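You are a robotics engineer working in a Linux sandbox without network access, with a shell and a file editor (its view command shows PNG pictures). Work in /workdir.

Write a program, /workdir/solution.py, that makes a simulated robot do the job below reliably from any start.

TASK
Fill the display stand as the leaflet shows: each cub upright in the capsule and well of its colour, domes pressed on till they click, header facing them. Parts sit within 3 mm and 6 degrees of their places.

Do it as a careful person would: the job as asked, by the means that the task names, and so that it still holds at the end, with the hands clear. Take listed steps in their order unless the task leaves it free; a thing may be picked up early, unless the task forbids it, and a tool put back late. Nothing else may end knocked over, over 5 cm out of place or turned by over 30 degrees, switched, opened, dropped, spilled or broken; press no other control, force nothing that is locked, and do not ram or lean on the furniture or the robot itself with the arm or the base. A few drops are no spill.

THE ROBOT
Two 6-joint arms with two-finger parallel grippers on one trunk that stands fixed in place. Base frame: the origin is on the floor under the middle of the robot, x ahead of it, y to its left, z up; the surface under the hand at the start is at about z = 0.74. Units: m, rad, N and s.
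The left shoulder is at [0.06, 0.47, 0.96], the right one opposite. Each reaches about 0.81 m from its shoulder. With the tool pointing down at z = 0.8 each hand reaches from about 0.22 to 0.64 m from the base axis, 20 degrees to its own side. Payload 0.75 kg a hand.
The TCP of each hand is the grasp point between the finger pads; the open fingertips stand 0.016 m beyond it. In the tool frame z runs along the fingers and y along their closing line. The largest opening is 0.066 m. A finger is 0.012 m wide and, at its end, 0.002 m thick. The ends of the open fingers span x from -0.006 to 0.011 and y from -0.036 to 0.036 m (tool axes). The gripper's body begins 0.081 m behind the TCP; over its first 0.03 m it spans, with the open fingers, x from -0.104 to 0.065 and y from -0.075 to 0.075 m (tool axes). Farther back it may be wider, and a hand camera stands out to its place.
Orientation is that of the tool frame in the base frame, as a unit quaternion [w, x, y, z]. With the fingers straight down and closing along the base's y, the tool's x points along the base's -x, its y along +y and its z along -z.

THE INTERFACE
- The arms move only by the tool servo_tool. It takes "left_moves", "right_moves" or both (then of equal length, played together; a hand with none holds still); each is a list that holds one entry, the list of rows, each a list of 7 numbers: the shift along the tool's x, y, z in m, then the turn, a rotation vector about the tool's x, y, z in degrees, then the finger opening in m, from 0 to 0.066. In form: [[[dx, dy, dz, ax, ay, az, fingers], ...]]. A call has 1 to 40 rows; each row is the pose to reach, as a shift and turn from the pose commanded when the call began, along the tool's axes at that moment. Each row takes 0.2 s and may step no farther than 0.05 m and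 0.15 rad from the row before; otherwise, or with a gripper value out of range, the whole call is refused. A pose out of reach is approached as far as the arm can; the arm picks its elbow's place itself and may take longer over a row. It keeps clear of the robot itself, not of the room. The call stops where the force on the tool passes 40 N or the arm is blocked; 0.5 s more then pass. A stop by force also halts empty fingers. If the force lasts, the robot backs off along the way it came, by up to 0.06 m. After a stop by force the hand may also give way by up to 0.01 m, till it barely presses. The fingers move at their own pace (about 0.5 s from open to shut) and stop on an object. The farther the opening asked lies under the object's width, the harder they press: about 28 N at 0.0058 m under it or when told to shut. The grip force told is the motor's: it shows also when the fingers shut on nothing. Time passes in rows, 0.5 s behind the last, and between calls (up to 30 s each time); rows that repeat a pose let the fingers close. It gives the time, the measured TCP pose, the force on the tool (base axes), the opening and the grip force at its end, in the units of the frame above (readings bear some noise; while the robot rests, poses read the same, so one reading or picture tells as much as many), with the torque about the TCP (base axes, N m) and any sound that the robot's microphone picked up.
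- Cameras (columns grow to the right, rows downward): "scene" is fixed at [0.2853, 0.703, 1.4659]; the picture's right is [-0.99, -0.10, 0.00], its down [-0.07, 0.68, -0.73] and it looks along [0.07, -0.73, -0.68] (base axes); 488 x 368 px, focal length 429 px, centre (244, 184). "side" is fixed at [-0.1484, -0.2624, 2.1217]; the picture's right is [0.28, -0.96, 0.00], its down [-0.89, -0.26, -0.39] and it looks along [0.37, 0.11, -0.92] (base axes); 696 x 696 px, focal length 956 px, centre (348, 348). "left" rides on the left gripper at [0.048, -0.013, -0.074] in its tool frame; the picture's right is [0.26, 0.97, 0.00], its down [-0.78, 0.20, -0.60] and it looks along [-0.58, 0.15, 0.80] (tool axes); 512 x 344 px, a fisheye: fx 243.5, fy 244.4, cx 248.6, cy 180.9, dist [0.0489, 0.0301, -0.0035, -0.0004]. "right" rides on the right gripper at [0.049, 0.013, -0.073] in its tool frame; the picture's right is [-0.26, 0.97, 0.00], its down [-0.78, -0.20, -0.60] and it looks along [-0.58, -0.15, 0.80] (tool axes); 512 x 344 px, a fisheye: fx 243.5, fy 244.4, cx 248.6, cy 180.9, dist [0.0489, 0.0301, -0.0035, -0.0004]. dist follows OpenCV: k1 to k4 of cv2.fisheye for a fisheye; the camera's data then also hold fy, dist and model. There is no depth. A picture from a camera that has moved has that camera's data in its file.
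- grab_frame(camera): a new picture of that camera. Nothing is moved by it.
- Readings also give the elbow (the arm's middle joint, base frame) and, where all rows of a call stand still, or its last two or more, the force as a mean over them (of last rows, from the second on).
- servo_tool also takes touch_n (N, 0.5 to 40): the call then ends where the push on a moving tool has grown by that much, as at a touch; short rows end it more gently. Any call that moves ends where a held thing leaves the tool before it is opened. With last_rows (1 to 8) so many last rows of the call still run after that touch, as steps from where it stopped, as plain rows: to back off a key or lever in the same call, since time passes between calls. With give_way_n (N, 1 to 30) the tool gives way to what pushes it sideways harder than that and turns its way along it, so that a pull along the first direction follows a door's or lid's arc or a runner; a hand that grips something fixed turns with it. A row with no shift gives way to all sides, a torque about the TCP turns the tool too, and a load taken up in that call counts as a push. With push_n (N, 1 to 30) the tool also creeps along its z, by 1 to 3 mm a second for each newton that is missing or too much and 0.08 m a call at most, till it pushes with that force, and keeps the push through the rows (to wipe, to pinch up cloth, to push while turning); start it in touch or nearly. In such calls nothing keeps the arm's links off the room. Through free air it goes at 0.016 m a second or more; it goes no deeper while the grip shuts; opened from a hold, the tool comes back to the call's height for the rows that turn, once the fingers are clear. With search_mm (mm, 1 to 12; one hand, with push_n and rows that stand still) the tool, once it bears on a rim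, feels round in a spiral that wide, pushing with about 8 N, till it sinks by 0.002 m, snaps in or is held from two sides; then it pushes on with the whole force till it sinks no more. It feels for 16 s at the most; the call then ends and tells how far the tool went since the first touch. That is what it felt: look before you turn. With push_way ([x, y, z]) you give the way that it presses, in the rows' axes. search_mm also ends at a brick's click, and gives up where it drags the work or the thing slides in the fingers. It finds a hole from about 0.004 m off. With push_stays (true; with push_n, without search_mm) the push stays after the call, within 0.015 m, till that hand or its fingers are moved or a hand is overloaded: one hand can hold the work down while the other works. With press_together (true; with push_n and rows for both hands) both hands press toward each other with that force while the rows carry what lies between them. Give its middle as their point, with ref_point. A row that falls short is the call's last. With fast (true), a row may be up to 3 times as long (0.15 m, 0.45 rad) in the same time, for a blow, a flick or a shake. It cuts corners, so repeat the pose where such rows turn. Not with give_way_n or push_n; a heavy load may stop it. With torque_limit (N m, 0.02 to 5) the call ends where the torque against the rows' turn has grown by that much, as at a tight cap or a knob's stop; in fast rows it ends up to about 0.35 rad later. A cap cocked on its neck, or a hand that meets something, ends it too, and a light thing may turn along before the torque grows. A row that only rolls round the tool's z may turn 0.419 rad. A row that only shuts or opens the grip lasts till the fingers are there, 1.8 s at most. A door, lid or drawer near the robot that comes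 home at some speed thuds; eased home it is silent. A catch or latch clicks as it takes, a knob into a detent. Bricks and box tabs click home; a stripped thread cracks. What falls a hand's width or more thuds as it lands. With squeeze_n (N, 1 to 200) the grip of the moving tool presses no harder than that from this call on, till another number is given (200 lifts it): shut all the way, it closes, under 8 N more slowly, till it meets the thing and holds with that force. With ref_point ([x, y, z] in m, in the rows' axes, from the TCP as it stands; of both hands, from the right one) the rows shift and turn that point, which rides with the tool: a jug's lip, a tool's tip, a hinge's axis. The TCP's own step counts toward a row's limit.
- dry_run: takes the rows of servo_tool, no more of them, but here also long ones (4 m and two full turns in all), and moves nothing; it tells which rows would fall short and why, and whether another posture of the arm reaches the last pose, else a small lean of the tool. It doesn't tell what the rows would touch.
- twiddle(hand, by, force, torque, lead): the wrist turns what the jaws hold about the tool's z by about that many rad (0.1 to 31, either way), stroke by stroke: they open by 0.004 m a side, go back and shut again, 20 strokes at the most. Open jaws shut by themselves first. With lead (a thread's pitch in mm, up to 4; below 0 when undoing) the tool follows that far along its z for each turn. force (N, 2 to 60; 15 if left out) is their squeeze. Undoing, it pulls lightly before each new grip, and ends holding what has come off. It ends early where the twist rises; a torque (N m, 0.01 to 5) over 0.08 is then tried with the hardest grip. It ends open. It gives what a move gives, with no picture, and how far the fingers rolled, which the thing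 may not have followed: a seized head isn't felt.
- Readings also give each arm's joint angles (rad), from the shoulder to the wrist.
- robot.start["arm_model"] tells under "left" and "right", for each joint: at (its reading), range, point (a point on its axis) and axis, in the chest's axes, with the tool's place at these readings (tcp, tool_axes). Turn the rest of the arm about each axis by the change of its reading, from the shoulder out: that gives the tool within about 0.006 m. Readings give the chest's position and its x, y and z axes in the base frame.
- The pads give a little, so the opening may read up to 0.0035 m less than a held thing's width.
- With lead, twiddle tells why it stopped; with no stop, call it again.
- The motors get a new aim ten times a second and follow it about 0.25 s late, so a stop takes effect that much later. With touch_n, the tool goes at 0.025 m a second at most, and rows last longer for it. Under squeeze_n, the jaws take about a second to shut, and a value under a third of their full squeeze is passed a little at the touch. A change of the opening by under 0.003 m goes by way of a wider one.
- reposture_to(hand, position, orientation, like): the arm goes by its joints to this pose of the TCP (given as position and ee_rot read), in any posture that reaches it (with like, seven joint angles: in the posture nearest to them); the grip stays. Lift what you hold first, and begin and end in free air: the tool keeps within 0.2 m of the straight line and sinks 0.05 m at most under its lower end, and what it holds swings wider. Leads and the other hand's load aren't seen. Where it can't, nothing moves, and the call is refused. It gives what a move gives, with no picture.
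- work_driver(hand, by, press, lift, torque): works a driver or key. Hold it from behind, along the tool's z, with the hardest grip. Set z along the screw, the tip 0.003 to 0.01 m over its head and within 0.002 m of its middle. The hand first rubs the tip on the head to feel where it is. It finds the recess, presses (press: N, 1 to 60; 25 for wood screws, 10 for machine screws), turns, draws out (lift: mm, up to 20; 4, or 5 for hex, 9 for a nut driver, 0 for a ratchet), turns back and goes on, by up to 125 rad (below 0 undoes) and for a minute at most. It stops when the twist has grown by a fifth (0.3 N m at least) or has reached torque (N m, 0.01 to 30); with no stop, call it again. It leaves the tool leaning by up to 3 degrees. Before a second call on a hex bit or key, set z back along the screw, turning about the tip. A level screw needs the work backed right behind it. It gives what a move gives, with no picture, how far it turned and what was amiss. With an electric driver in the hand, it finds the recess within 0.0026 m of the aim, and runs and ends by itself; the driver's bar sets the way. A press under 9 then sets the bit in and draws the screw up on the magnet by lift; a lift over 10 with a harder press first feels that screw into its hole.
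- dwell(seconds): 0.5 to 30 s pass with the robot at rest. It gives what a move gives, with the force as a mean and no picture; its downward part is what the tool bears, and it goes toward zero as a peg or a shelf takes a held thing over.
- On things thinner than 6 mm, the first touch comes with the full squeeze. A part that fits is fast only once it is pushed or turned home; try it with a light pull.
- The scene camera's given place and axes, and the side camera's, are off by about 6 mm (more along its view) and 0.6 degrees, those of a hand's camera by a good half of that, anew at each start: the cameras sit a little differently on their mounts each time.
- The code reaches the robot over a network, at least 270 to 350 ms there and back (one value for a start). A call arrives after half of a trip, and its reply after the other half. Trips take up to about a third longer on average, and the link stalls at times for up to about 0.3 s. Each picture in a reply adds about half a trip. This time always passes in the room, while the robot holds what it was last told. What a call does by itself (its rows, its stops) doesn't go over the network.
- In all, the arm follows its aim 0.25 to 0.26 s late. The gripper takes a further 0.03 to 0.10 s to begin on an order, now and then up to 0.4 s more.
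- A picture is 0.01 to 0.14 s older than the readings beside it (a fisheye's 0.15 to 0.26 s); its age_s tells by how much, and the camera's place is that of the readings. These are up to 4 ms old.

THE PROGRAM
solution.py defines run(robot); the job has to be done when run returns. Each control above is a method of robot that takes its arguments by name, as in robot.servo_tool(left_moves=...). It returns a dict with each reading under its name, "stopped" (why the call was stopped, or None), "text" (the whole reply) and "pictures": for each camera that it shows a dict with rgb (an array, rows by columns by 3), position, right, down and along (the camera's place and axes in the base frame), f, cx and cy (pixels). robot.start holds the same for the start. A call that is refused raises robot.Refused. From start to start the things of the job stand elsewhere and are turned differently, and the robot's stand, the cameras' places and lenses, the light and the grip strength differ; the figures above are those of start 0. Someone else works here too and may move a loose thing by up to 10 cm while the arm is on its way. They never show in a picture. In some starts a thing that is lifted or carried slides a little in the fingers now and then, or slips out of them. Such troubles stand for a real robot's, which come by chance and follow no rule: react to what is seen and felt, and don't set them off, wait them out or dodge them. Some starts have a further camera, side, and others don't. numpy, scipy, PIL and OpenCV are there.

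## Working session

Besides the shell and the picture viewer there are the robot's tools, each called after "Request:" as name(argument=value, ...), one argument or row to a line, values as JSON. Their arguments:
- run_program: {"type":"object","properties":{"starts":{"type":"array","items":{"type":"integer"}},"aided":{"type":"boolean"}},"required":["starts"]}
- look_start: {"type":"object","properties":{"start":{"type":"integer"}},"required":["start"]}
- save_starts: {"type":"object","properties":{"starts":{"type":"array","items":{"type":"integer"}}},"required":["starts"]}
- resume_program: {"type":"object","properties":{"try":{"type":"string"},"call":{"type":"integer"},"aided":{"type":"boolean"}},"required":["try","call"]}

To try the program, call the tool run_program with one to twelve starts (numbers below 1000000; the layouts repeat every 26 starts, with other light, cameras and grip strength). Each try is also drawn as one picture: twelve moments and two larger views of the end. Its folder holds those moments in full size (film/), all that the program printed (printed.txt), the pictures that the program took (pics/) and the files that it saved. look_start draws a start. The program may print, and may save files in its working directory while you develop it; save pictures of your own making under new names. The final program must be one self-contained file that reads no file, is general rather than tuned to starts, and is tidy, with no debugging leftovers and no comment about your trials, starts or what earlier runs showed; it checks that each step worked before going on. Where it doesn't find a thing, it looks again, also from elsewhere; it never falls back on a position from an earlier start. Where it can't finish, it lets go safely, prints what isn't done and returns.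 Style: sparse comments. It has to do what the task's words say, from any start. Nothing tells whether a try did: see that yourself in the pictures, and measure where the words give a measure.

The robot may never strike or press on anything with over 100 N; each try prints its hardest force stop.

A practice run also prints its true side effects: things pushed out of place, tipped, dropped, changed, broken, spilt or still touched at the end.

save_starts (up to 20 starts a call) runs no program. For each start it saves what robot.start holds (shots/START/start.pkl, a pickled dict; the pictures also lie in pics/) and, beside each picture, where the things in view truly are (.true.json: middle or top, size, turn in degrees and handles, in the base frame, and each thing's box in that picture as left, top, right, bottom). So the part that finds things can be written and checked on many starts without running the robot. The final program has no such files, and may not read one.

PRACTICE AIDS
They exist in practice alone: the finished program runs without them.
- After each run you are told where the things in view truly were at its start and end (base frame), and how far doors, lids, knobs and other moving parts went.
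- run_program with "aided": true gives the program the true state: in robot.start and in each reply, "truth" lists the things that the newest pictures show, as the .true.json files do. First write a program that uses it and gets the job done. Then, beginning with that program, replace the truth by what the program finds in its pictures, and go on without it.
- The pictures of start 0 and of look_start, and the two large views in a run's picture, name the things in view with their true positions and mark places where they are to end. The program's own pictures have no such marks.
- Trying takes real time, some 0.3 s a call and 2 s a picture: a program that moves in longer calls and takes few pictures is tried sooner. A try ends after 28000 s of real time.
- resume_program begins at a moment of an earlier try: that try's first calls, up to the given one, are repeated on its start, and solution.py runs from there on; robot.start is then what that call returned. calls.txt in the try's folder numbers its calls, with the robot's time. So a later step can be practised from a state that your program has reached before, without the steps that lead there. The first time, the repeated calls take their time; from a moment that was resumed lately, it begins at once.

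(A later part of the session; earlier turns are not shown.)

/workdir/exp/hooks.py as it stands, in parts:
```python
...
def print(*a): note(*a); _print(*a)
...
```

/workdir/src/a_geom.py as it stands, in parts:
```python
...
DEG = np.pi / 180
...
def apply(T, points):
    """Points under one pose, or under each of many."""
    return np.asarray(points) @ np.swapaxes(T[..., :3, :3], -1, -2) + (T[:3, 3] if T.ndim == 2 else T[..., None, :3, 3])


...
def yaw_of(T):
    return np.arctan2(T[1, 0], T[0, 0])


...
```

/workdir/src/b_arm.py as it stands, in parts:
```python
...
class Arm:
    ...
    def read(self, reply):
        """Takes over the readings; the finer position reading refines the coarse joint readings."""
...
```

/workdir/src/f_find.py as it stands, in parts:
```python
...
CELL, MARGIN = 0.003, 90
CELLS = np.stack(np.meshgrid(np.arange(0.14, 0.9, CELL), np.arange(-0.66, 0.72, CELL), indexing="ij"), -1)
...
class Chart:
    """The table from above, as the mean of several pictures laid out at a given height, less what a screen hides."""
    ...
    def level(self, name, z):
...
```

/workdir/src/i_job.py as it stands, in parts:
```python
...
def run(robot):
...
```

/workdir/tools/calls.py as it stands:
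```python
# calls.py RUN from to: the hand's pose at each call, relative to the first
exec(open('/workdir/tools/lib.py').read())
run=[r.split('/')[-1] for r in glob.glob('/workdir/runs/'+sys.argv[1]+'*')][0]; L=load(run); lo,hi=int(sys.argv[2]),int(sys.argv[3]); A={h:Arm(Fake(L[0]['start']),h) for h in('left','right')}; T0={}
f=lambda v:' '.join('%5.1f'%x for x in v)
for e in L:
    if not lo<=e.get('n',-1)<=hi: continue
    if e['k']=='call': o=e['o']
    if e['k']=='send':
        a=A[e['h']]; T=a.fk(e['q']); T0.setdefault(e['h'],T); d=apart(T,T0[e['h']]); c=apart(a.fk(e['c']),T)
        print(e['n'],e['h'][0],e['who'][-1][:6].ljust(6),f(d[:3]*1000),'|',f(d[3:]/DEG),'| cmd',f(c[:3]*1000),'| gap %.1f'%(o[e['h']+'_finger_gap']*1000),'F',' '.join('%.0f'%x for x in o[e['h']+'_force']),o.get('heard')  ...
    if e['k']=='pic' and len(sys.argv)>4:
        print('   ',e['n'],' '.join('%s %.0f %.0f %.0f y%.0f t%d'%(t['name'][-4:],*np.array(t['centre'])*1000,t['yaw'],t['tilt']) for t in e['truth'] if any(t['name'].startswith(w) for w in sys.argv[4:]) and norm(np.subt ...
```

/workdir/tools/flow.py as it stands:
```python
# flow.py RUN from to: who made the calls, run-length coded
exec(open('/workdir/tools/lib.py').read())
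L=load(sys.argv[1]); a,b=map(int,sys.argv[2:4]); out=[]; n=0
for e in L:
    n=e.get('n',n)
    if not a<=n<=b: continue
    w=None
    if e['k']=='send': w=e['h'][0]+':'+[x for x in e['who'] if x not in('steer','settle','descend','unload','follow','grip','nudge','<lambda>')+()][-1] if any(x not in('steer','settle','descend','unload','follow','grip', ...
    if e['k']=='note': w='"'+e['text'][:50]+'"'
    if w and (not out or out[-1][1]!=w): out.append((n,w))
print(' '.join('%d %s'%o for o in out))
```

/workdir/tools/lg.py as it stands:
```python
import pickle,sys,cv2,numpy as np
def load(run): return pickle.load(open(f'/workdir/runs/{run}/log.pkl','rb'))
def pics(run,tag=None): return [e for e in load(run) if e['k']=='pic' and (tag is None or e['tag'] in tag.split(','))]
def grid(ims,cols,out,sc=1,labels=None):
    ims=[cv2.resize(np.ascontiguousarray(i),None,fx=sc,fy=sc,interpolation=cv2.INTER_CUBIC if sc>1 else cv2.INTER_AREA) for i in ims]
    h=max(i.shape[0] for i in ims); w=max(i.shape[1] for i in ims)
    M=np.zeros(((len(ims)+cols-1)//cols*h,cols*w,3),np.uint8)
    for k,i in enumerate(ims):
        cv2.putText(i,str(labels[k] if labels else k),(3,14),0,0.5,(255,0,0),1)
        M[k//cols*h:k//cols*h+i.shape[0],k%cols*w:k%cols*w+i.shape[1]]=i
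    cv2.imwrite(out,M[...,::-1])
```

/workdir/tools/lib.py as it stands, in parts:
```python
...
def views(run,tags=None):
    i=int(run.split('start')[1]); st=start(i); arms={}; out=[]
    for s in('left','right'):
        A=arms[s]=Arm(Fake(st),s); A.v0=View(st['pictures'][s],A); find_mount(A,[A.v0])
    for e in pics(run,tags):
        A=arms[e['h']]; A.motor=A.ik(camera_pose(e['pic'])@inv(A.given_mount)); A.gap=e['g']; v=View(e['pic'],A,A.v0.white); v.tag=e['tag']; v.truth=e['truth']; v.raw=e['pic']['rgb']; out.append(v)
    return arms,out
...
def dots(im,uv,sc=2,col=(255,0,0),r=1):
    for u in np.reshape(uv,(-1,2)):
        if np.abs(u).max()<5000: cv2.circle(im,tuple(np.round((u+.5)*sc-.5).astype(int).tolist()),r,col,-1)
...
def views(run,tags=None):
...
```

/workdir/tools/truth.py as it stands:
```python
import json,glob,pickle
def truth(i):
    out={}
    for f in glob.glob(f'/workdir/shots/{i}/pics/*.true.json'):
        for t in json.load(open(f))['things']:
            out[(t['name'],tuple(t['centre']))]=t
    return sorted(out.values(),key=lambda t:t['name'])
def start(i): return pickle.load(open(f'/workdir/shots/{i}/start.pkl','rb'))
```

```bash
cd /workdir; cat src/g_plan.py
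```

```text
# ---------------------------------------------------------------- planning

TRUNK = np.array([(0, 0, 0, 0.175, 0.7, 0, 0, 0.83), (0, 0, 0, 0.16, 0.7, 0, 0, 0.92),
                  (0.06, 0.47, 0, 0, 0, 0.1, 0, 1.0), (0.06, -0.47, 0, 0, 0, 0.1, 0, 1.0)])
HOVER = 0.045
# The direction, in tool axes, in which a hand camera has the clearest view.
AIM = np.array([-0.35, 0, 0.94])
RELAY_COST, HOPELESS, IMPOSSIBLE = 3.0, 30.0, 250.0
BODY = 0.001 * np.array(
    [(x, y, -81) for x in (-28, 0, 28) for y in range(-75, 76, 25)]
    + [(x, y, -78) for x in (47, 65) for y in (-33, -11, 11, 33)]
    + [(x, y, z) for x, z in ((-55, -90), (-80, -87), (-104, -90), (-104, -130)) for y in (-36, -12, 12, 36)]
    + [(45 * x, 45 * y, z) for x, y, _ in around(8) for z in (-140, -200, -240)])
# Where a part is pinched: height, how far the fingertips reach below that, its width, and the opening for it.
PINCH = {"insert": (0.0105, 0.003, 0.054, OPEN), "cup": (0.0165, 0.0045, 0.049, 0.064),
         "cub": (HEAD[2], 0.0055, 0.022, 0.04), "dome": (0.0045, 0.0025, 0.05, 0.064),
         "card": (0.082, 0.006, 0.003, 0.03)}


def fingers(opening):
    s = np.array([0, 0.06, 0.14, 0.25, 0.4, 0.6, 0.8, 1])[:, None, None]
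    points = np.r_[((1 - s) * FINGER[0, :4] + s * FINGER[0, 4:]).reshape(-1, 3), FINGER[1, :6]]
    return np.r_[finger_points(points, opening, -1), finger_points(points, opening, 1)]


def in_blocks(points, blocks):
    """Each point in the frame of each block: along, across and height."""
    dx, dy = points[..., 0, None] - blocks[:, 0], points[..., 1, None] - blocks[:, 1]
    cos, sin = np.cos(blocks[:, 2]), np.sin(blocks[:, 2])
    return cos * dx + sin * dy, cos * dy - sin * dx, points[..., -1, None]


def room_beside(points, blocks):
    """How far each point lies outside each block, seen from above."""
    x, y, _ = in_blocks(points, blocks)
    x, y = np.abs(x) - blocks[:, 3], np.abs(y) - blocks[:, 4]
    return np.hypot(np.maximum(x, 0), np.maximum(y, 0)) + np.minimum(np.maximum(x, y), 0) - blocks[:, 5]


def crowding(hands, points, blocks, scale=0.003):
    """Grows as points of the hand come near blocks or the table. Points far from the fingertips need more room."""
    if hands.ndim > 2 and len(hands) > 64:
        return np.concatenate([crowding(some, points, blocks, scale) for some in np.array_split(hands, len(hands) // 32)])
    margin = 0.08 * np.maximum(FINGER[0, 0, 2] - points[:, 2], 0)[:, None]
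    points = apply(hands, points)
    near = norm(blocks[:, :2] - hands[..., :2, 3].reshape(-1, 1, 2), axis=-1).min(0)
    blocks = blocks[near < 0.24 + norm(blocks[:, 3:6], axis=1)]
    z = points[..., 2:]
    room = np.concatenate([np.maximum(room_beside(points, blocks) - margin, 3 * (z - margin - blocks[:, 7])),
                           3 * (z - margin - TABLE) + 0.004], -1).min(-2)
    return 5 * (np.exp(-np.maximum(room, -0.03) / scale) + 20 * np.maximum(-room, 0) / scale).sum(-1)


def straining(arm, hands):
    """Grows as joints near their limits, and near poses at which the arm has fallen short."""
    slack = arm.slack(hands)
    cost = np.where(slack < -0.09, HOPELESS * (1 - slack), 2 * np.exp(-slack / 0.08))
    for T in arm.failed:
        cost = cost + 8 * np.exp(-(((hands - T) * (3, 3, 3, 18)) ** 2).sum((-1, -2)))
    return cost


def hidden(points, eye, blocks):
    """Which points lie behind or inside blocks."""
    facing = np.arctan2(eye[1] - blocks[:, 1], eye[0] - blocks[:, 0])
    blocks = np.c_[blocks[:, :2], np.where(blocks[:, 5] > 0, facing, blocks[:, 2]), blocks[:, 3:]]
    half = blocks[:, 3:5] + blocks[:, 5:6] * (0.8, 1)
    low, high = np.c_[-half, blocks[:, 6]], np.c_[half, blocks[:, 7]]
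    start, end = (np.stack(np.broadcast_arrays(*in_blocks(p, blocks)), -1) for p in (points, eye[None]))
    a, b = (low - start) / (end - start + 1e-12), (high - start) / (end - start + 1e-12)
    enter, leave = np.minimum(a, b).max(-1), np.maximum(a, b).min(-1)
    return ((enter < leave) & (leave > 0.01) & (enter < 1)).any(-1)


@functools.lru_cache(None)
def holds(kind):
    """Hand poses in a part's frame, by way of holding and heading, as it is picked and once the fingers have squared it,
    and how awkward each is. A small part is best held under the camera, and a cub by its face and the back of its head."""
    height, depth = PINCH[kind][:2]
    long = kind in ("insert", "card")
    headings = np.arange(0, 360, 180 if long else 10) * DEG
    leans = np.arange(-45, {"card": 76, "cub": 106}.get(kind, 61), 5 if long else 7.5) * DEG
    places = {"insert": (0, -0.015, 0.015), "card": np.arange(-0.09, 0.091, 0.015)}.get(kind, (0,))
    skews = (0, -5, 5, -10, 10, -15, 15, -20, 20, -27, 27) if kind == "card" else (0,)
    best_lean, give = {"cub": (-24, 30), "dome": (-10, 40), "cup": (-5, 45), "insert": (-10, 35), "card": (0, 45)}[kind]
    picking, holding, awkward = [], [], []
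    for lean, x, skew in itertools.product(leans, places, skews):
        side = np.sin(lean)
        beyond = (depth - 0.0049 * abs(side) + 0.003 * side ** 2) / max(np.cos(lean), 0.25 if long else 0.6)
        pad = np.array([0.0034 + 0.003 * side, 0, max(0.0164 - beyond, 0.006)])
        for hands, rot in ((picking, rx(skew * DEG) @ pointing(headings, lean)), (holding, pointing(headings, lean))):
            hands.append(pose((x, 0, height) - rot @ pad, rot))
        awkward.append(((lean / DEG - best_lean) / give) ** 2 + (x / (0.07 if kind == "card" else 0.015)) ** 2 + (skew / 5) ** 2)
    across = np.minimum((np.sin(headings) / 0.15) ** 2, 2.5) + 2.5 * np.minimum((np.sin(2 * headings) / 0.5) ** 2, 1)
    return np.array(picking), np.array(holding), np.array(awkward)[:, None] + across * (kind == "cub")


def squared(in_hand):
    """A flat-sided part's pose in the hand, once the fingers have squared it."""
    pad, normal = pose((0.003, 0, 0.013)), in_hand[:3, 1] * np.sign(in_hand[1, 1])
    T = pad @ pose(rot=turn(np.arccos(min(normal[1], 1)) * unit(np.cross(normal, (0, 1, 0))))) @ inv(pad) @ in_hand
    return shifted(T, (0, -T[1, 3], 0))


def arm_blocks(arm):
    """Columns round an arm's hand and forearm."""
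    T, q = arm.tcp, arm.motor
    wrist, elbow = T[:3, 3] - HAND * T[:3, 2], arm.shoulder + UPPER_ARM * (rz(q[0]) @ ry(q[1] + ELBOW_BEND))[:, 2]
    spots = [(apply(T, (-0.02, 0, -0.09)), 0.09)] + [(wrist + s * (elbow - wrist), 0.05) for s in (0, 0.3, 0.6)]
    return np.array([(x, y, 0, 0, 0, radius, z - radius, z + radius) for (x, y, z), radius in spots])


def varied(hands, costs):
    """Which hand poses are the cheapest, leaving out those that are alike."""
    chosen = []
    for i in np.argsort(costs)[:600]:
        if len(chosen) < 50 and all(norm(apart(hands[i], hands[j]) * (8, 8, 8, 1, 1, 1)) > 0.2 for j in chosen):
            chosen.append(i)
    return chosen


class Leg:
    """One pick and place by one arm."""

    def __init__(self, cost, arm, hold, goal):
        self.cost, self.arm, self.hold, self.goal = cost, arm, hold, goal


def cheapest(legs):
    return min(legs, key=lambda leg: leg.cost)


class Planner:
    def __init__(self, arms, things):
        self.arms, self.things = arms, things

    def blocks(self, thing=None, T=None):
        """Everything but a thing and, if it stands at T, the capsule that it is part of."""
        others = [other for other in self.things if other.T is not None and other is not thing]
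        if T is not None and thing.kind in CLOUDS:
            others = [other for other in others
                      if other.kind not in CLOUDS or norm((other.middle() - thing.middle(T))[:2]) > 0.02]
        return np.concatenate([TRUNK] + [other.blocks() for other in others])

    def efforts(self, thing, T, hands, blocks=None):
        """For each arm, the cost of standing and hovering at hand poses with a thing at T."""
        costs = np.array([np.maximum(straining(arm, hands), straining(arm, shifted(hands, 1.2 * HOVER * UP)))
                          + RELAY_COST * (arm.held not in (None, thing)) for arm in self.arms])
        costs += (hands[..., 2, 1] / 0.15) ** 2 * (thing.kind != "card")
        costs += HOPELESS * ((hands[..., 2, :3] @ BODY.T).min(-1) + hands[..., 2, 3] < TABLE + 0.004)
        worth = costs.min(0) < HOPELESS
        costs[:, ~worth] += 30 * HOPELESS
        if blocks is not None and worth.any():
            costs[:, worth] += (crowding(hands[worth], fingers(PINCH[thing.kind][3]), blocks)
                                + crowding(hands[worth], BODY, np.r_[blocks, thing.blocks(T)]))
        return costs

    def ends(self, thing, T, blocks=None):
        hands, T = holds(thing.kind)[T is not thing.T], shifted(T, max(TABLE - thing.lowest(T), 0) * UP)
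        return self.efforts(thing, T, T @ hands, blocks)

    def effort_at(self, arm, goal):
        """The cost of putting a thing down as it is held."""
        hands = goal[None] @ inv(arm.held.in_hand)
        return self.efforts(arm.held, goal, hands, self.blocks(arm.held))[self.arms.index(arm), 0]

    def best_leg(self, thing, pick, place, goal):
        hands, _, awkward = holds(thing.kind)
        free = thing.kind in ROUND
        total = pick + awkward + (place.min(-1, keepdims=True) if free else place)
        arm, way, heading = np.unravel_index(total.argmin(), total.shape)
        if free:
            goal = goal @ hands[way, place[arm, way].argmin()] @ inv(hands[way, heading])
        return Leg(total.min(), self.arms[arm], hands[way, heading], goal)

    def free_spots(self, thing):
        """Bare places on the table, with what each costs."""
        spots = flat(0, 0)[None].repeat(27 * 61, 0)
        spots[:, :2, 3] = np.mgrid[0.25:0.515:0.01, -0.3:0.305:0.01].reshape(2, -1).T
        blocks = np.concatenate([self.blocks(thing)] + [other.footprint() for other in self.things
                                                        if other.kind.endswith("tray") and other.T is not None])
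        room = room_beside(spots[:, :3, 3], blocks).min(1)
        chosen = []
        for k in np.argsort(-room):
            if room[k] > min(thing.reach, 0.027) + 0.02 and all(norm(spots[k] - spots[j]) > 0.035 for j in chosen):
                chosen.append(k)
        return spots[chosen], blocks

    def handover(self, card, k, gives, giving, place):
        """The best way for arm k, with one of some holds at their costs, to hand the card to the other arm.
        Returns the cost, which hold it is, the card's pose in the air and the other arm's hold."""
        _, takes, awkward = holds(card.kind)
        spots = np.array([flat(x, y, yaw * DEG, 0.83) for x in (0.3, 0.36, 0.42) for y in (-0.08, 0, 0.08)
                          for yaw in range(0, 360, 15)])
        cloud, sides = np.r_[fingers(PINCH[card.kind][3])[::2], BODY], []
        for arm, hands, costs in ((self.arms[k], gives, giving), (self.arms[1 - k], takes, place[1 - k] + awkward)):
            hands, costs = hands.reshape(-1, 4, 4), np.ravel(costs)
            chosen = varied(hands, costs)
            in_air = [straining(arm, spots[:, None] @ hands[chosen] @ pose(-back * UP)) for back in (0, 0.05)]
            sides.append((chosen, costs[chosen] + np.mean(in_air, 0), apply(hands[chosen], cloud)))
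        (given, giving, giver), (taken, taking, taker) = sides
        room = np.array([[cdist(a, b).min() for b in taker] for a in giver])
        total = giving[:, :, None] + taking[:, None] + 20 * np.exp(-(room - 0.02) / 0.012)
        total += crowding(spots, card.underside(), self.blocks(card), 0.012)[:, None, None]
        spot, i, j = np.unravel_index(total.argmin(), total.shape)
        return total.min(), given[i], spots[spot], takes.reshape(-1, 4, 4)[taken[j]]

    def passing(self, arm, goal):
        """Where an arm best holds out the card, and how the other best takes it: if it can, so as to mount it."""
        card = arm.held
        place = self.ends(card, goal, self.blocks(card))
        return self.handover(card, self.arms.index(arm), inv(card.in_hand), 0, np.minimum(place, place.min() + 15))[2:]

    def relay(self, thing, pick, place, rest=np.eye(4)):
        """The best leg to a free spot, on which the thing rests in a given way, and from which it goes on."""
        (spots, taken), blocks = self.free_spots(thing), self.blocks(thing)

        def by_way_of(spot, blocks=None):
            there = self.ends(thing, spot @ rest, blocks)
            leg = self.best_leg(thing, pick, there, spot @ rest)
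            leg.cost += RELAY_COST + self.best_leg(thing, there, place, spot).cost
            leg.cost += norm(spot[:3, 3] - thing.T[:3, 3]) + crowding(spot, thing.underside() + 0.004 * UP, taken, 0.004)
            return leg

        yaws = [0] if thing.kind in ROUND else range(0, 360, 20)
        spots = sorted((T for spot in spots for T in turned(spot, yaws)), key=lambda spot: by_way_of(spot).cost)
        return cheapest(by_way_of(spot, blocks) for spot in spots[:12] + spots[12:120:9])

    def next_leg(self, thing, goal):
        """The move that takes a thing to its goal or, where that is easier, to where it can get there from.
        A lying cub may have to be turned on the table before it can be stood up."""
        pick, place = (self.ends(thing, T, self.blocks(thing, T)) for T in (thing.T, goal))
        legs = [self.best_leg(thing, pick, place, goal)]
        if legs[0].cost < RELAY_COST + pick.min() + place.min():
            return legs[0]
        if thing.kind == "card":
            picking, holding, awkward = holds(thing.kind)
            for k, arm in enumerate(self.arms):
                cost, way, spot, _ = self.handover(thing, k, holding, pick[k] + awkward, place)
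                legs.append(Leg(RELAY_COST + cost, arm, picking.reshape(-1, 4, 4)[way], spot))
        else:
            legs.append(self.relay(thing, pick, place))
        if thing.kind == "cub" and tilt_of(thing.T) > 60 * DEG:
            standing = RELAY_COST + self.ends(thing, flat(0.45, 0.2), TRUNK).min((0, 2), keepdims=True)
            rest = inv(flat(*thing.middle()[:2])) @ thing.resting(thing.T[:3, :3], TABLE)
            legs.append(self.relay(thing, pick, standing, rest))
        return cheapest(legs)

    def push_for(self, thing, leg):
        """The shift that a long part needs away from the trunk, as far as there is room, for a hand to fit over it."""
        away = unit(thing.T[:3, 1] * (1, 1, 0)) * np.sign(thing.T[0, 1])
        lack = TRUNK[0, 3] + 0.008 - apply(leg.arm.as_read(thing.T @ leg.hold), BODY)[:, 0].min()
        blocks = self.blocks(thing)[len(TRUNK):]
        for shift in np.arange(lack, 0.011, -0.002):
            if room_beside(apply(shifted(thing.T, shift * away), thing.underside()), blocks).min() > 0.01:
                return shift * away
        return None

    def spot_for(self, arm):
        """A free place on the table for the thing as it is held."""
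        thing = arm.held
        spots, taken = self.free_spots(thing)
        goals = np.concatenate([turned(spot, range(0, 360, 20)) for spot in spots[:25]])
        hands = goals @ inv(thing.in_hand)
        cost = self.efforts(thing, goals[0], hands)[self.arms.index(arm)]
        cost += crowding(hands, self.outline(arm), taken) + norm(hands[:, :3, 3] - arm.tcp[:3, 3], axis=1)
        return goals[cost.argmin()]

    def vantage(self, arm, point, distance, dislike):
        """A pose from which the hand's camera looks at a point. dislike prices the directions of view."""
        leans, headings = np.meshgrid(np.arange(-20, 56, 7.5) * DEG, np.arange(0, 360, 10) * DEG)
        rot = pointing(headings.ravel(), leans.ravel())
        aims = rot @ AIM
        hands = pose(point - distance * aims - rot @ arm.mount[:3, 3], rot)
        cost = straining(arm, hands) + dislike(aims) + (arm.ik(hands)[:, 5] / 2.5) ** 2
        cost += crowding(hands, self.outline(arm), self.obstacles(arm), 0.012)
        return hands[cost.argmin()], cost.min()

    def obstacles(self, arm):
        return np.r_[self.blocks(arm.held), arm_blocks(self.arms[arm is self.arms[0]])]

    def outline(self, arm, opening=0):
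        """Points on the hand and on what it holds."""
        points = np.r_[fingers(max(opening, arm.gap)), BODY]
        return np.r_[points, apply(arm.held.in_hand, arm.held.underside())] if arm.held else points

    def route(self, arm, goal, opening):
        """Poses that lead to a goal by the lowest path that keeps well clear of everything."""
        points, blocks = self.outline(arm, opening), self.obstacles(arm)
        ends, paths = np.array([arm.polar(arm.tcp), arm.polar(goal)]), []
        for rise, back, lean in itertools.product((0, 0.02, 0.04, 0.07, 0.1, 0.14, 0.19), (0, 0.05, 0.12), (1, 0.2)):
            over = ends.copy()
            over[:, 2] = np.maximum(ends[:, 2], ends[:, 2].min() + rise)
            over[:, 0] = np.minimum(over[:, 0], np.sqrt(0.575 ** 2 - (over[:, 2] + HAND * np.cos(over[:, 4])
                                                                      - arm.shoulder[2]) ** 2))
            over[:, 0] = np.where(over[:, 2] > ends[:, 2], over[:, 0], ends[:, 0])
            inner = np.c_[np.minimum(over[:, 0], over[:, 0].max() - back), over[:, 1:4], lean * over[:, 4:]]
            stations = [ends[0], over[0], inner[0], inner[1], over[1], ends[1]]
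            poses = arm.sweep(stations, 0.02)
            cost = crowding(poses, points, blocks, 0.012).mean() + 0.3 * straining(arm, poses).mean()
            paths.append((cost + 4 * rise + 3 * back - 0.5 * lean, stations))
        return arm.sweep(min(paths, key=lambda path: path[0])[1])
```

```bash
cd /workdir; export OMP_NUM_THREADS=1; python3 - <<'E'
exec(open('/workdir/tools/lib.py').read())
for run in('032_start12','032_start25'):
    L=load(run); prev=None; k=0
    for e in L:
        if e['k']!='call': continue
        o=e['o']
        if prev and (o.get('stopped') or k>0) and e['n']<385:
            k=2 if o.get('stopped') else k-1
            print(run[-2:],e['n'],e['who'][-2:],'dL',((np.array(o['left_position'])-prev['left_position'])*1000).round(1),'dR',((np.array(o['right_position'])-prev['right_position'])*1000).round(1),np.round(o['left_force']),np.round(o['right_force']),(o.get('stopped') or '')[18:30],'ARM' if 'other arm' in o['text'] else '')
        prev=o
E
```

```text
12 122 ['travel', 'follow'] dL [ 42.5  52.1 -17.8] dR [41.  47.1  3.9] [0. 2. 0.] [ 3.  8. -0.] (right hand) ARM
12 123 ['travel', 'grip'] dL [-0.1  0.1  0. ] dR [ 0.   0.1 -0.1] [-1.  2. -1.] [ 4.  5. -0.]  
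12 124 ['set_down', 'travel'] dL [-0.1 -0.2  0.1] dR [-2.6 -4.8 10.4] [-1.  2. -1.] [ 2.  4. -7.]  
25 158 ['travel', 'follow'] dL [ 55.2 -69.3   3.3] dR [ 35.2 -20.9   0.5] [  5. -10.   3.] [-1. -7. -1.] (left hand): ARM
25 159 ['travel', 'grip'] dL [-0.1  0.3 -0.2] dR [-0.1  0.2  0. ] [ 6. -9.  3.] [ 0. -6. -1.]  
25 160 ['set_down', 'travel'] dL [-0.9  1.3 18.8] dR [-2.2  1.2  0. ] [-4.  6. -4.] [-0. -4. -0.]  
25 161 ['travel', 'follow'] dL [-24.7  27.5 -63.2] dR [-15.6 -11.2 -37.2] [-0.  0. -3.] [ 0. -4. -4.] (left hand): ARM
25 162 ['travel', 'grip'] dL [0.2 0.  0.4] dR [0.3 0.2 0.3] [ 0. -2. -1.] [-1. -3. -4.]  
25 163 ['set_down', 'travel'] dL [-0.4  1.6 15. ] dR [0.3 0.8 1.3] [ 1. -1. -6.] [ 0. -2. -4.]  
25 164 ['travel', 'follow'] dL [ 10.5 -17.3 -62. ] dR [ -4.7 -26.3 -39.6] [-2. 18. 21.] [ -2. -11. -14.] left hand):  ARM
25 165 ['travel', 'grip'] dL [-6.  10.4 15.3] dR [ 0.3  9.5 10.8] [ 5. -9. -1.] [ 1.  1. -5.]  
25 166 ['set_down', 'travel'] dL [-1.5  3.1 14.1] dR [0.3 0.1 0.7] [ 1. -1. -6.] [ 1.  2. -4.]  
25 177 ['travel', 'follow'] dL [ -67.8 -146.7  -24.3] dR [-0.1  0.1  0.2] [-8.  3. -4.] [ 3.  1. -1.] (left hand): 
25 178 ['travel', 'grip'] dL [1.3 2.1 0.4] dR [0.1 0.  0. ] [-8.  2. -4.] [ 0.  2. -2.]  
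25 179 ['steer', 'steer'] dL [ 2.6 -1.2 13.9] dR [0.  0.  0.1] [-11.   4.  -6.] [-0.  1.  0.]  
25 371 ['glide', 'glide'] dL [0. 0. 0.] dR [ 0.4 -0.5 -0.2] [ 0. -1.  1.] [-1.  0. -1.] (right hand) 
25 373 ['glide', 'glide'] dL [0. 0. 0.] dR [-1.6  5.1  2.3] [ 1. -0. -1.] [ -8. -22.  32.]  
25 374 ['glide', 'glide'] dL [0.  0.1 0. ] dR [-1.4 -1.5 -0.3] [-0. -0.  0.] [0. 2. 0.] (right hand) 
25 376 ['glide', 'glide'] dL [0. 0. 0.] dR [ 2.6 -2.3 -1.3] [0. 0. 0.] [ 0.  1. -0.] (right hand) 
25 378 ['glide', 'glide'] dL [0. 0. 0.] dR [-0.8 -0.4 -0.1] [0. 0. 0.] [ 2.  7. -2.] (right hand) 
25 380 ['glide', 'glide'] dL [0. 0. 0.] dR [-1.  -1.2 -0.3] [-1.  0. -1.] [-0.  2.  0.] (right hand) 
25 382 ['sink', 'sink'] dL [ 0.  -0.1  0. ] dR [-1.2  5.3  3.2] [-0. -1. -0.] [ 0. -2.  5.] right hand): 
25 383 ['sink', 'unload'] dL [0. 0. 0.] dR [ 0.2 -0.5 -0.1] [ 0. -0.  1.] [ 3.  7. -2.]  
```

```bash
cd /workdir; export OMP_NUM_THREADS=1; cat tools/ims.py; python3 tools/ims.py 032_start12 296,305,317,320 1.5 2
```

```text
# ims.py RUN from to [scale] [cols]: pictures with fitted models drawn
exec(open('/workdir/tools/lib.py').read())
run=[r.split('/')[-1] for r in glob.glob('/workdir/runs/'+sys.argv[1]+'*')][0]; L=load(run)
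want=set()
for a in sys.argv[2].split(','):
    a=a.split('-'); want|=set(range(int(a[0]),int(a[-1])+1))
sc=float(sys.argv[3]) if len(sys.argv)>3 else 1; cols=int(sys.argv[4]) if len(sys.argv)>4 else 3; plain=len(sys.argv)>5
arms,V=views(run); P=[e for e in L if e['k']=='pic']; ims=[]; lab=[]
for e,v in zip(P,V):
    if e['n'] not in want: continue
    v.arm.offset=e['off']; im=show(v,sc)
    for g in L:
        if g['k']=='fit' and g['n']==e['n'] and not plain:
            t=Thing(*e['state'][g['i']][:2],g['T'])
            for ed in t.edges(apply(inv(t.T),v.pose[:3,3])): dots(im,v.project(apply(t.T,ed.points)),sc,r=1 if sc>1.2 else 0)
    ims.append(im); lab.append('%d %s'%(e['n'],e['tag']))
grid(ims,cols,'/workdir/v/a.png',1,lab)
```

View /workdir/v/a.png

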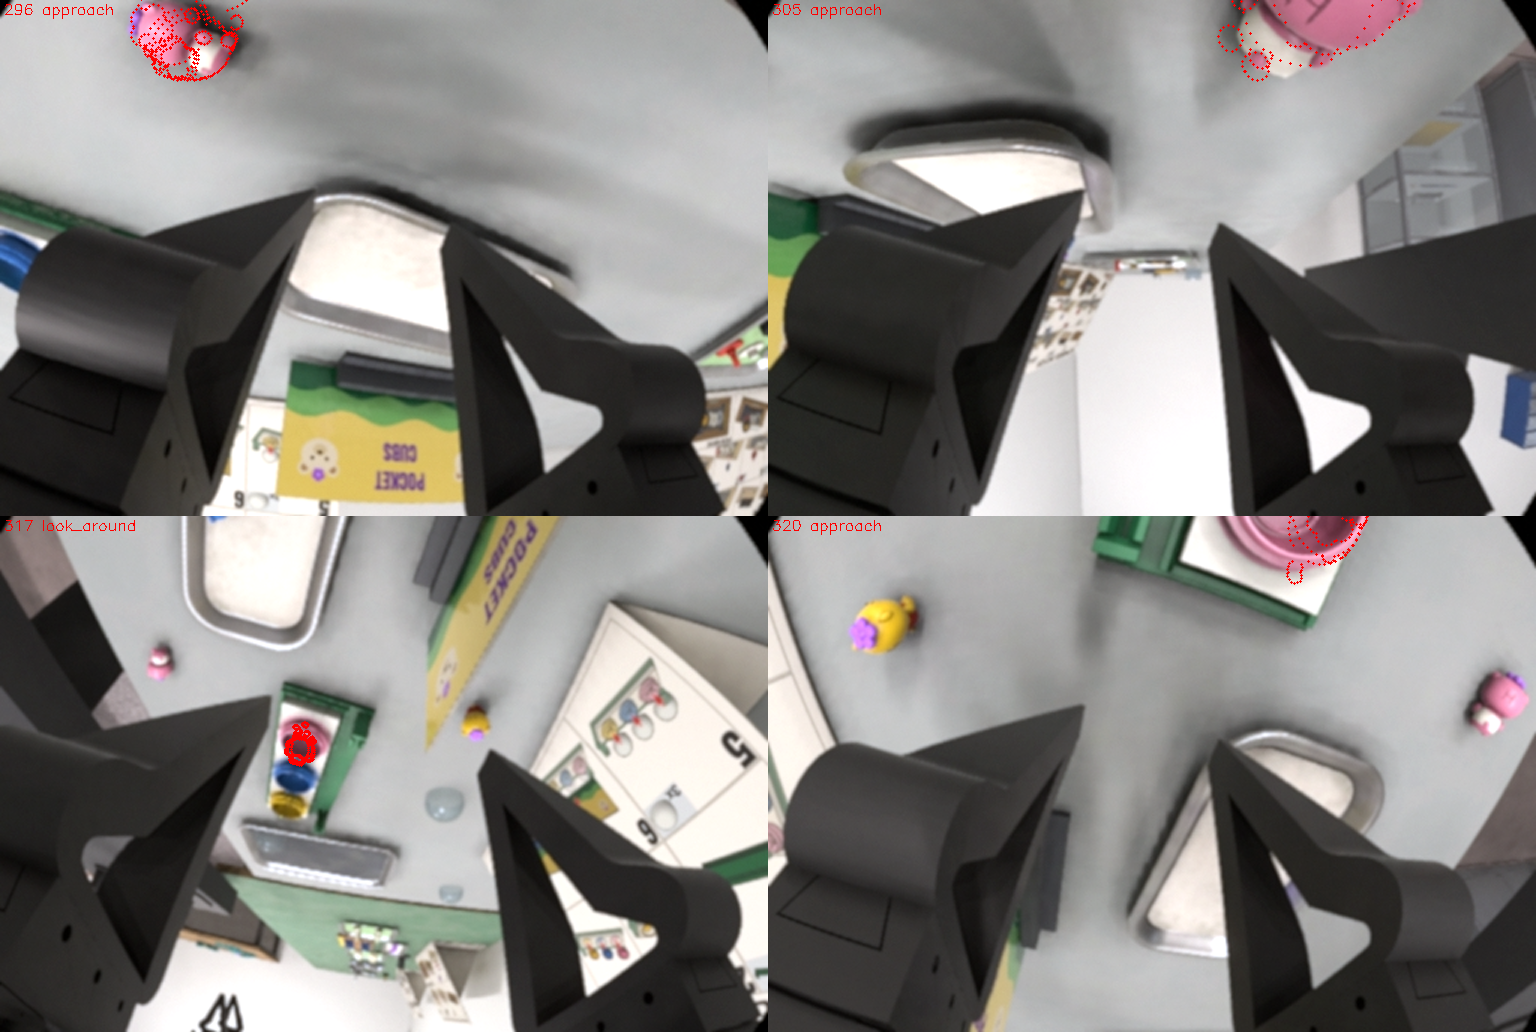

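```bash
cd /workdir; export OMP_NUM_THREADS=1; python3 tools/flow.py 032_start4 270 420; python3 - <<'E'
exec(open('/workdir/tools/lib.py').read())
L=load('032_start4'); F={}
for g in L:
    if g['k']=='fit': F.setdefault(g['n'],[]).append(g)
for e in L:
    if e['k']=='pic' and 272<=e['n']<=330:
        s=e['state'][8][2]
        print(e['n'],e['h'][0],e['tag'],None if s is None else (s[:3,3]*1000).round(),'|',[(*(np.array(t['centre'])*1000).round().astype(int).tolist(),t['tilt']) for t in e['truth'] if 'dome' in t['name']],' '.join('%.2f'%g['share'] for g in F.get(e['n'],[])))
E
python3 tools/calls.py 032_start4 274 304
```

```text
270 "placed yellow cub [1.4 0.6 0.8 3.1]" 271 l:travel 272 r:travel 274 r:pick 278 r:take 279 r:rise 282 r:travel 284 r:set_down 287 r:release 288 r:rise 290 r:travel 291 l:travel 295 l:pick 296 "the pink dome went out of sight" 297 l:travel 299 l:pick 302 l:take 302 "the pink dome is not in the left hand" 303 l:rise 305 l:travel 306 r:travel 314 l:travel 356 "no hand can get at the pink dome" 356 "the pink dome could not be put in place" 357 l:travel 357 "not done: pink dome, blue dome, yellow dome, card"
273 r approach [ 401. -270.  740.] | [(361, 108, 755, 0), (585, -108, 759, 0), (396, -275, 755, 0)] 0.76
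275 r pick [ 402. -274.  738.] | [(361, 108, 755, 0), (585, -108, 759, 0), (396, -275, 755, 0)] 0.58
281 r pick [ 402. -275.  785.] | [(361, 108, 755, 0), (585, -108, 759, 0), (396, -274, 801, 0)] 0.61
283 r set_down [272. -22. 787.] | [(361, 108, 755, 0), (585, -108, 759, 0), (268, -24, 802, 1)] 0.62
292 l approach [270. -16. 744.] | [(361, 108, 755, 0), (585, -108, 759, 0), (163, -26, 67, 114)] 0.11 0.15 0.11 0.17 0.50
294 l approach [264. -15. 774.] | [(361, 108, 755, 0), (585, -108, 759, 0), (163, -26, 67, 114)] 0.47
296 l pick [277. -15. 774.] | [(361, 108, 755, 0), (585, -108, 759, 0), (163, -26, 67, 114)] 0.21
298 l approach [277. -15. 774.] | [(361, 108, 755, 0), (585, -108, 759, 0), (163, -26, 67, 114)] 0.34
300 l pick [290.  -3. 774.] | [(361, 108, 755, 0), (585, -108, 759, 0), (163, -26, 67, 114)] 0.46
307 r look_around [297.  -3. 784.] | [(361, 108, 755, 0), (585, -108, 759, 0), (163, -26, 67, 114)] 
309 r look_around [297.  -3. 784.] | [(361, 108, 755, 0), (585, -108, 759, 0)] 
312 r look_around [297.  -3. 784.] | [(361, 108, 755, 0), (585, -108, 759, 0), (163, -26, 67, 114)] 
315 l look_around [579. 241. 776.] | [(361, 108, 755, 0), (585, -108, 759, 0), (163, -26, 67, 114)] 0.43
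317 l look_around [579. 241. 776.] | [(361, 108, 755, 0), (585, -108, 759, 0), (163, -26, 67, 114)] 
319 l look_around [579. 241. 776.] | [(361, 108, 755, 0), (585, -108, 759, 0), (163, -26, 67, 114)] 
322 l approach [577. 252. 773.] | [(361, 108, 755, 0), (585, -108, 759, 0), (163, -26, 67, 114)] 0.24 0.25 0.22 0.25 0.37
324 l approach [567. 238. 785.] | [(361, 108, 755, 0), (585, -108, 759, 0), (163, -26, 67, 114)] 0.30 0.28
326 l look_around [567. 238. 785.] | [(361, 108, 755, 0), (585, -108, 759, 0), (163, -26, 67, 114)] 
328 l look_around [567. 238. 785.] | [(361, 108, 755, 0), (585, -108, 759, 0), (163, -26, 67, 114)] 
274 r steer    0.0   0.0   0.0 |   0.0   0.0   0.0 | cmd  -0.4  -6.5  -4.9 | gap 64.1 F 1 1 3  
276 r steer   -2.2  -2.2 -14.9 |   0.0  -0.1   0.1 | cmd  -2.2  -7.1  -5.7 | gap 63.8 F 1 2 5  
277 r steer   -2.1  -2.3 -14.9 |   0.1  -0.1  -0.1 | cmd  -3.3  -4.7  -5.8 | gap 63.7 F 1 -1 5  
278 r grip    -1.8  -1.8 -15.1 |  -0.1  -0.3  -0.2 | cmd  -3.6  -5.2  -5.6 | gap 47.7 F 2 -1 4  
279 r steer   -1.5  -3.1  -2.5 |  -0.9   1.4   0.3 | cmd   7.0  -2.4   6.2 | gap 47.7 F -1 -1 -7  
280 r steer   -0.5  -1.9  30.4 |   0.1  -0.2   0.6 | cmd   0.2  -5.8   2.6 | gap 47.7 F 7 4 -6  
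282 r follow -123.1 247.4  31.8 |   0.0  -0.8  39.7 | cmd  -1.9   2.1  -2.2 | gap 47.7 F -6 -9 2  
284 r steer  -125.4 250.4  -4.6 |  -0.2  -0.8  39.6 | cmd  -2.3   0.6  -4.2 | gap 47.7 F -3 -7 4  
285 r steer  -124.7 253.1 -14.6 |   0.5  -0.8  40.0 | cmd  -2.7  -2.6 -12.1 | gap 47.7 F -6 -11 14  
286 r unload -125.4 253.7 -13.8 |   0.7  -0.6  40.1 | cmd   1.3  -0.0   1.1 | gap 47.7 F -0 0 -1  
287 r grip   -125.3 254.0 -12.9 |   0.6  -0.5  40.2 | cmd   1.2  -0.3   0.2 | gap 63.8 F -4 -7 1 thud 
288 r steer  -124.4 255.2   1.5 |  -0.0   0.4  40.3 | cmd   2.8   3.9   9.2 | gap 63.8 F -1 -1 -5  
289 r steer  -124.5 253.4  30.5 |   0.7  -0.4  40.3 | cmd   1.2  -1.3   6.9 | gap 63.8 F 7 10 -4  
290 r follow -143.2 -219.4 256.5 |  -8.7 -12.5  89.0 | cmd   1.2  -0.8   1.5 | gap 63.8 F 5 0 1  
291 l follow   0.0   0.0   0.0 |   0.0   0.0   0.0 | cmd  -3.1  -6.8   3.3 | gap 63.1 F -5 12 3  
293 l follow   6.6  -5.6  10.7 | -21.3  23.3 -70.0 | cmd   0.1  -1.6   2.3 | gap 63.1 F -14 19 3  
295 l steer   16.9  -6.6 -14.6 | -23.4  24.1 -68.7 | cmd   0.0  -0.0  -0.0 | gap 63.1 F -12 16 5  
297 l follow  19.2  -4.6  10.3 | -32.4  19.0 -69.7 | cmd   0.1  -1.3   0.5 | gap 63.1 F -12 15 5  
299 l steer   30.6   6.6 -19.8 | -32.7  19.6 -69.5 | cmd   1.4  -0.6  -0.6 | gap 63.1 F -12 14 4  
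301 l steer   39.7   7.0 -26.2 | -32.9  19.1 -69.8 | cmd   0.5  -0.2  -0.5 | gap 63.1 F -14 16 5  
302 l grip    40.7   6.8 -25.8 | -32.7  19.4 -69.9 | cmd  -0.5  -0.0  -0.9 | gap 0.1 F -14 16 5  
303 l steer   41.9   6.2 -13.1 | -32.2  20.7 -69.3 | cmd   2.4  -4.1  13.3 | gap 0.1 F -2 1 -5  
304 l steer   41.4   5.4  20.2 | -32.7  19.7 -69.3 | cmd  -2.4  -3.0  12.9 | gap 0.1 F 8 -9 -4  
```

```bash
cd /workdir; export OMP_NUM_THREADS=1; python3 tools/ims.py 032_start4 283,292,307,309 1.5 2 plain
```

```text
(no output)
```

View /workdir/v/a.png

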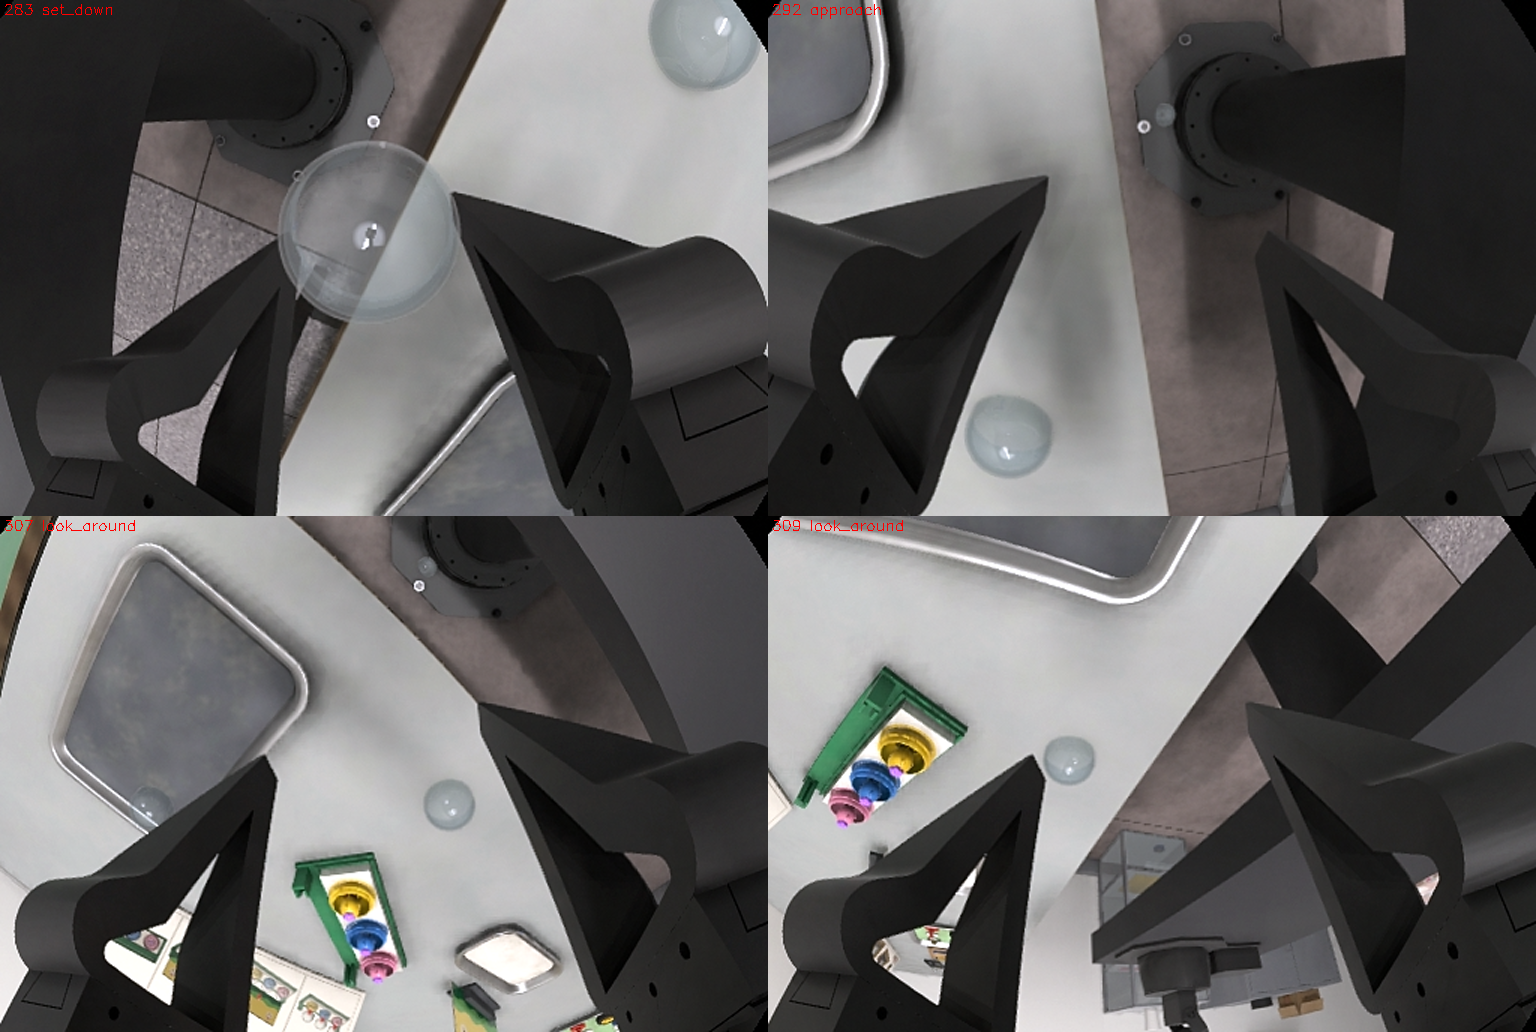

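```bash
cd /workdir; export OMP_NUM_THREADS=1; cat > tools/edge.py <<'E'
# edge.py RUNS: charts of the table's near edge
exec(open('/workdir/tools/lib.py').read())
import os
ims=[]; lab=[]
for run in sys.argv[1:]:
    f='/workdir/v/chart_%s.pkl'%run
    L=load(run); arms,V=views(run,'survey'); V=V[:18]
    for e in [e for e in L if e['k']=='pic' and e['tag']!='survey'][::-1]: arms[e['h']].offset=e['off']
    c=Chart(V); lv=c.level('light',0)[MARGIN:-MARGIN,MARGIN:-MARGIN]
    im=cv2.cvtColor(np.clip((lv+1)*150,0,255).astype(np.uint8),cv2.COLOR_GRAY2RGB)
    if 'near_edge' in dir(c):
        T=c.near_edge(); print(run,T[:2,3],yaw_of(T)/DEG)
        P=apply(T,np.outer(np.linspace(-.5,.5,40),(0,1,0))); dots(im,((P[:,:2]-CELLS[0,0])/CELL)[:,::-1],1,r=0)
    ims.append(im[:130,40:-60]); lab.append(run[-7:])
grid(ims,4,'/workdir/v/a.png',1,lab)
E
python3 tools/edge.py 032_start{2,3,4,6,10,12,19,25} 030_start{0,16,20,22,5,9} 029_start{13,17} 028_start7 027_start{8,23} 025_start1
```

```text
(no output)
```

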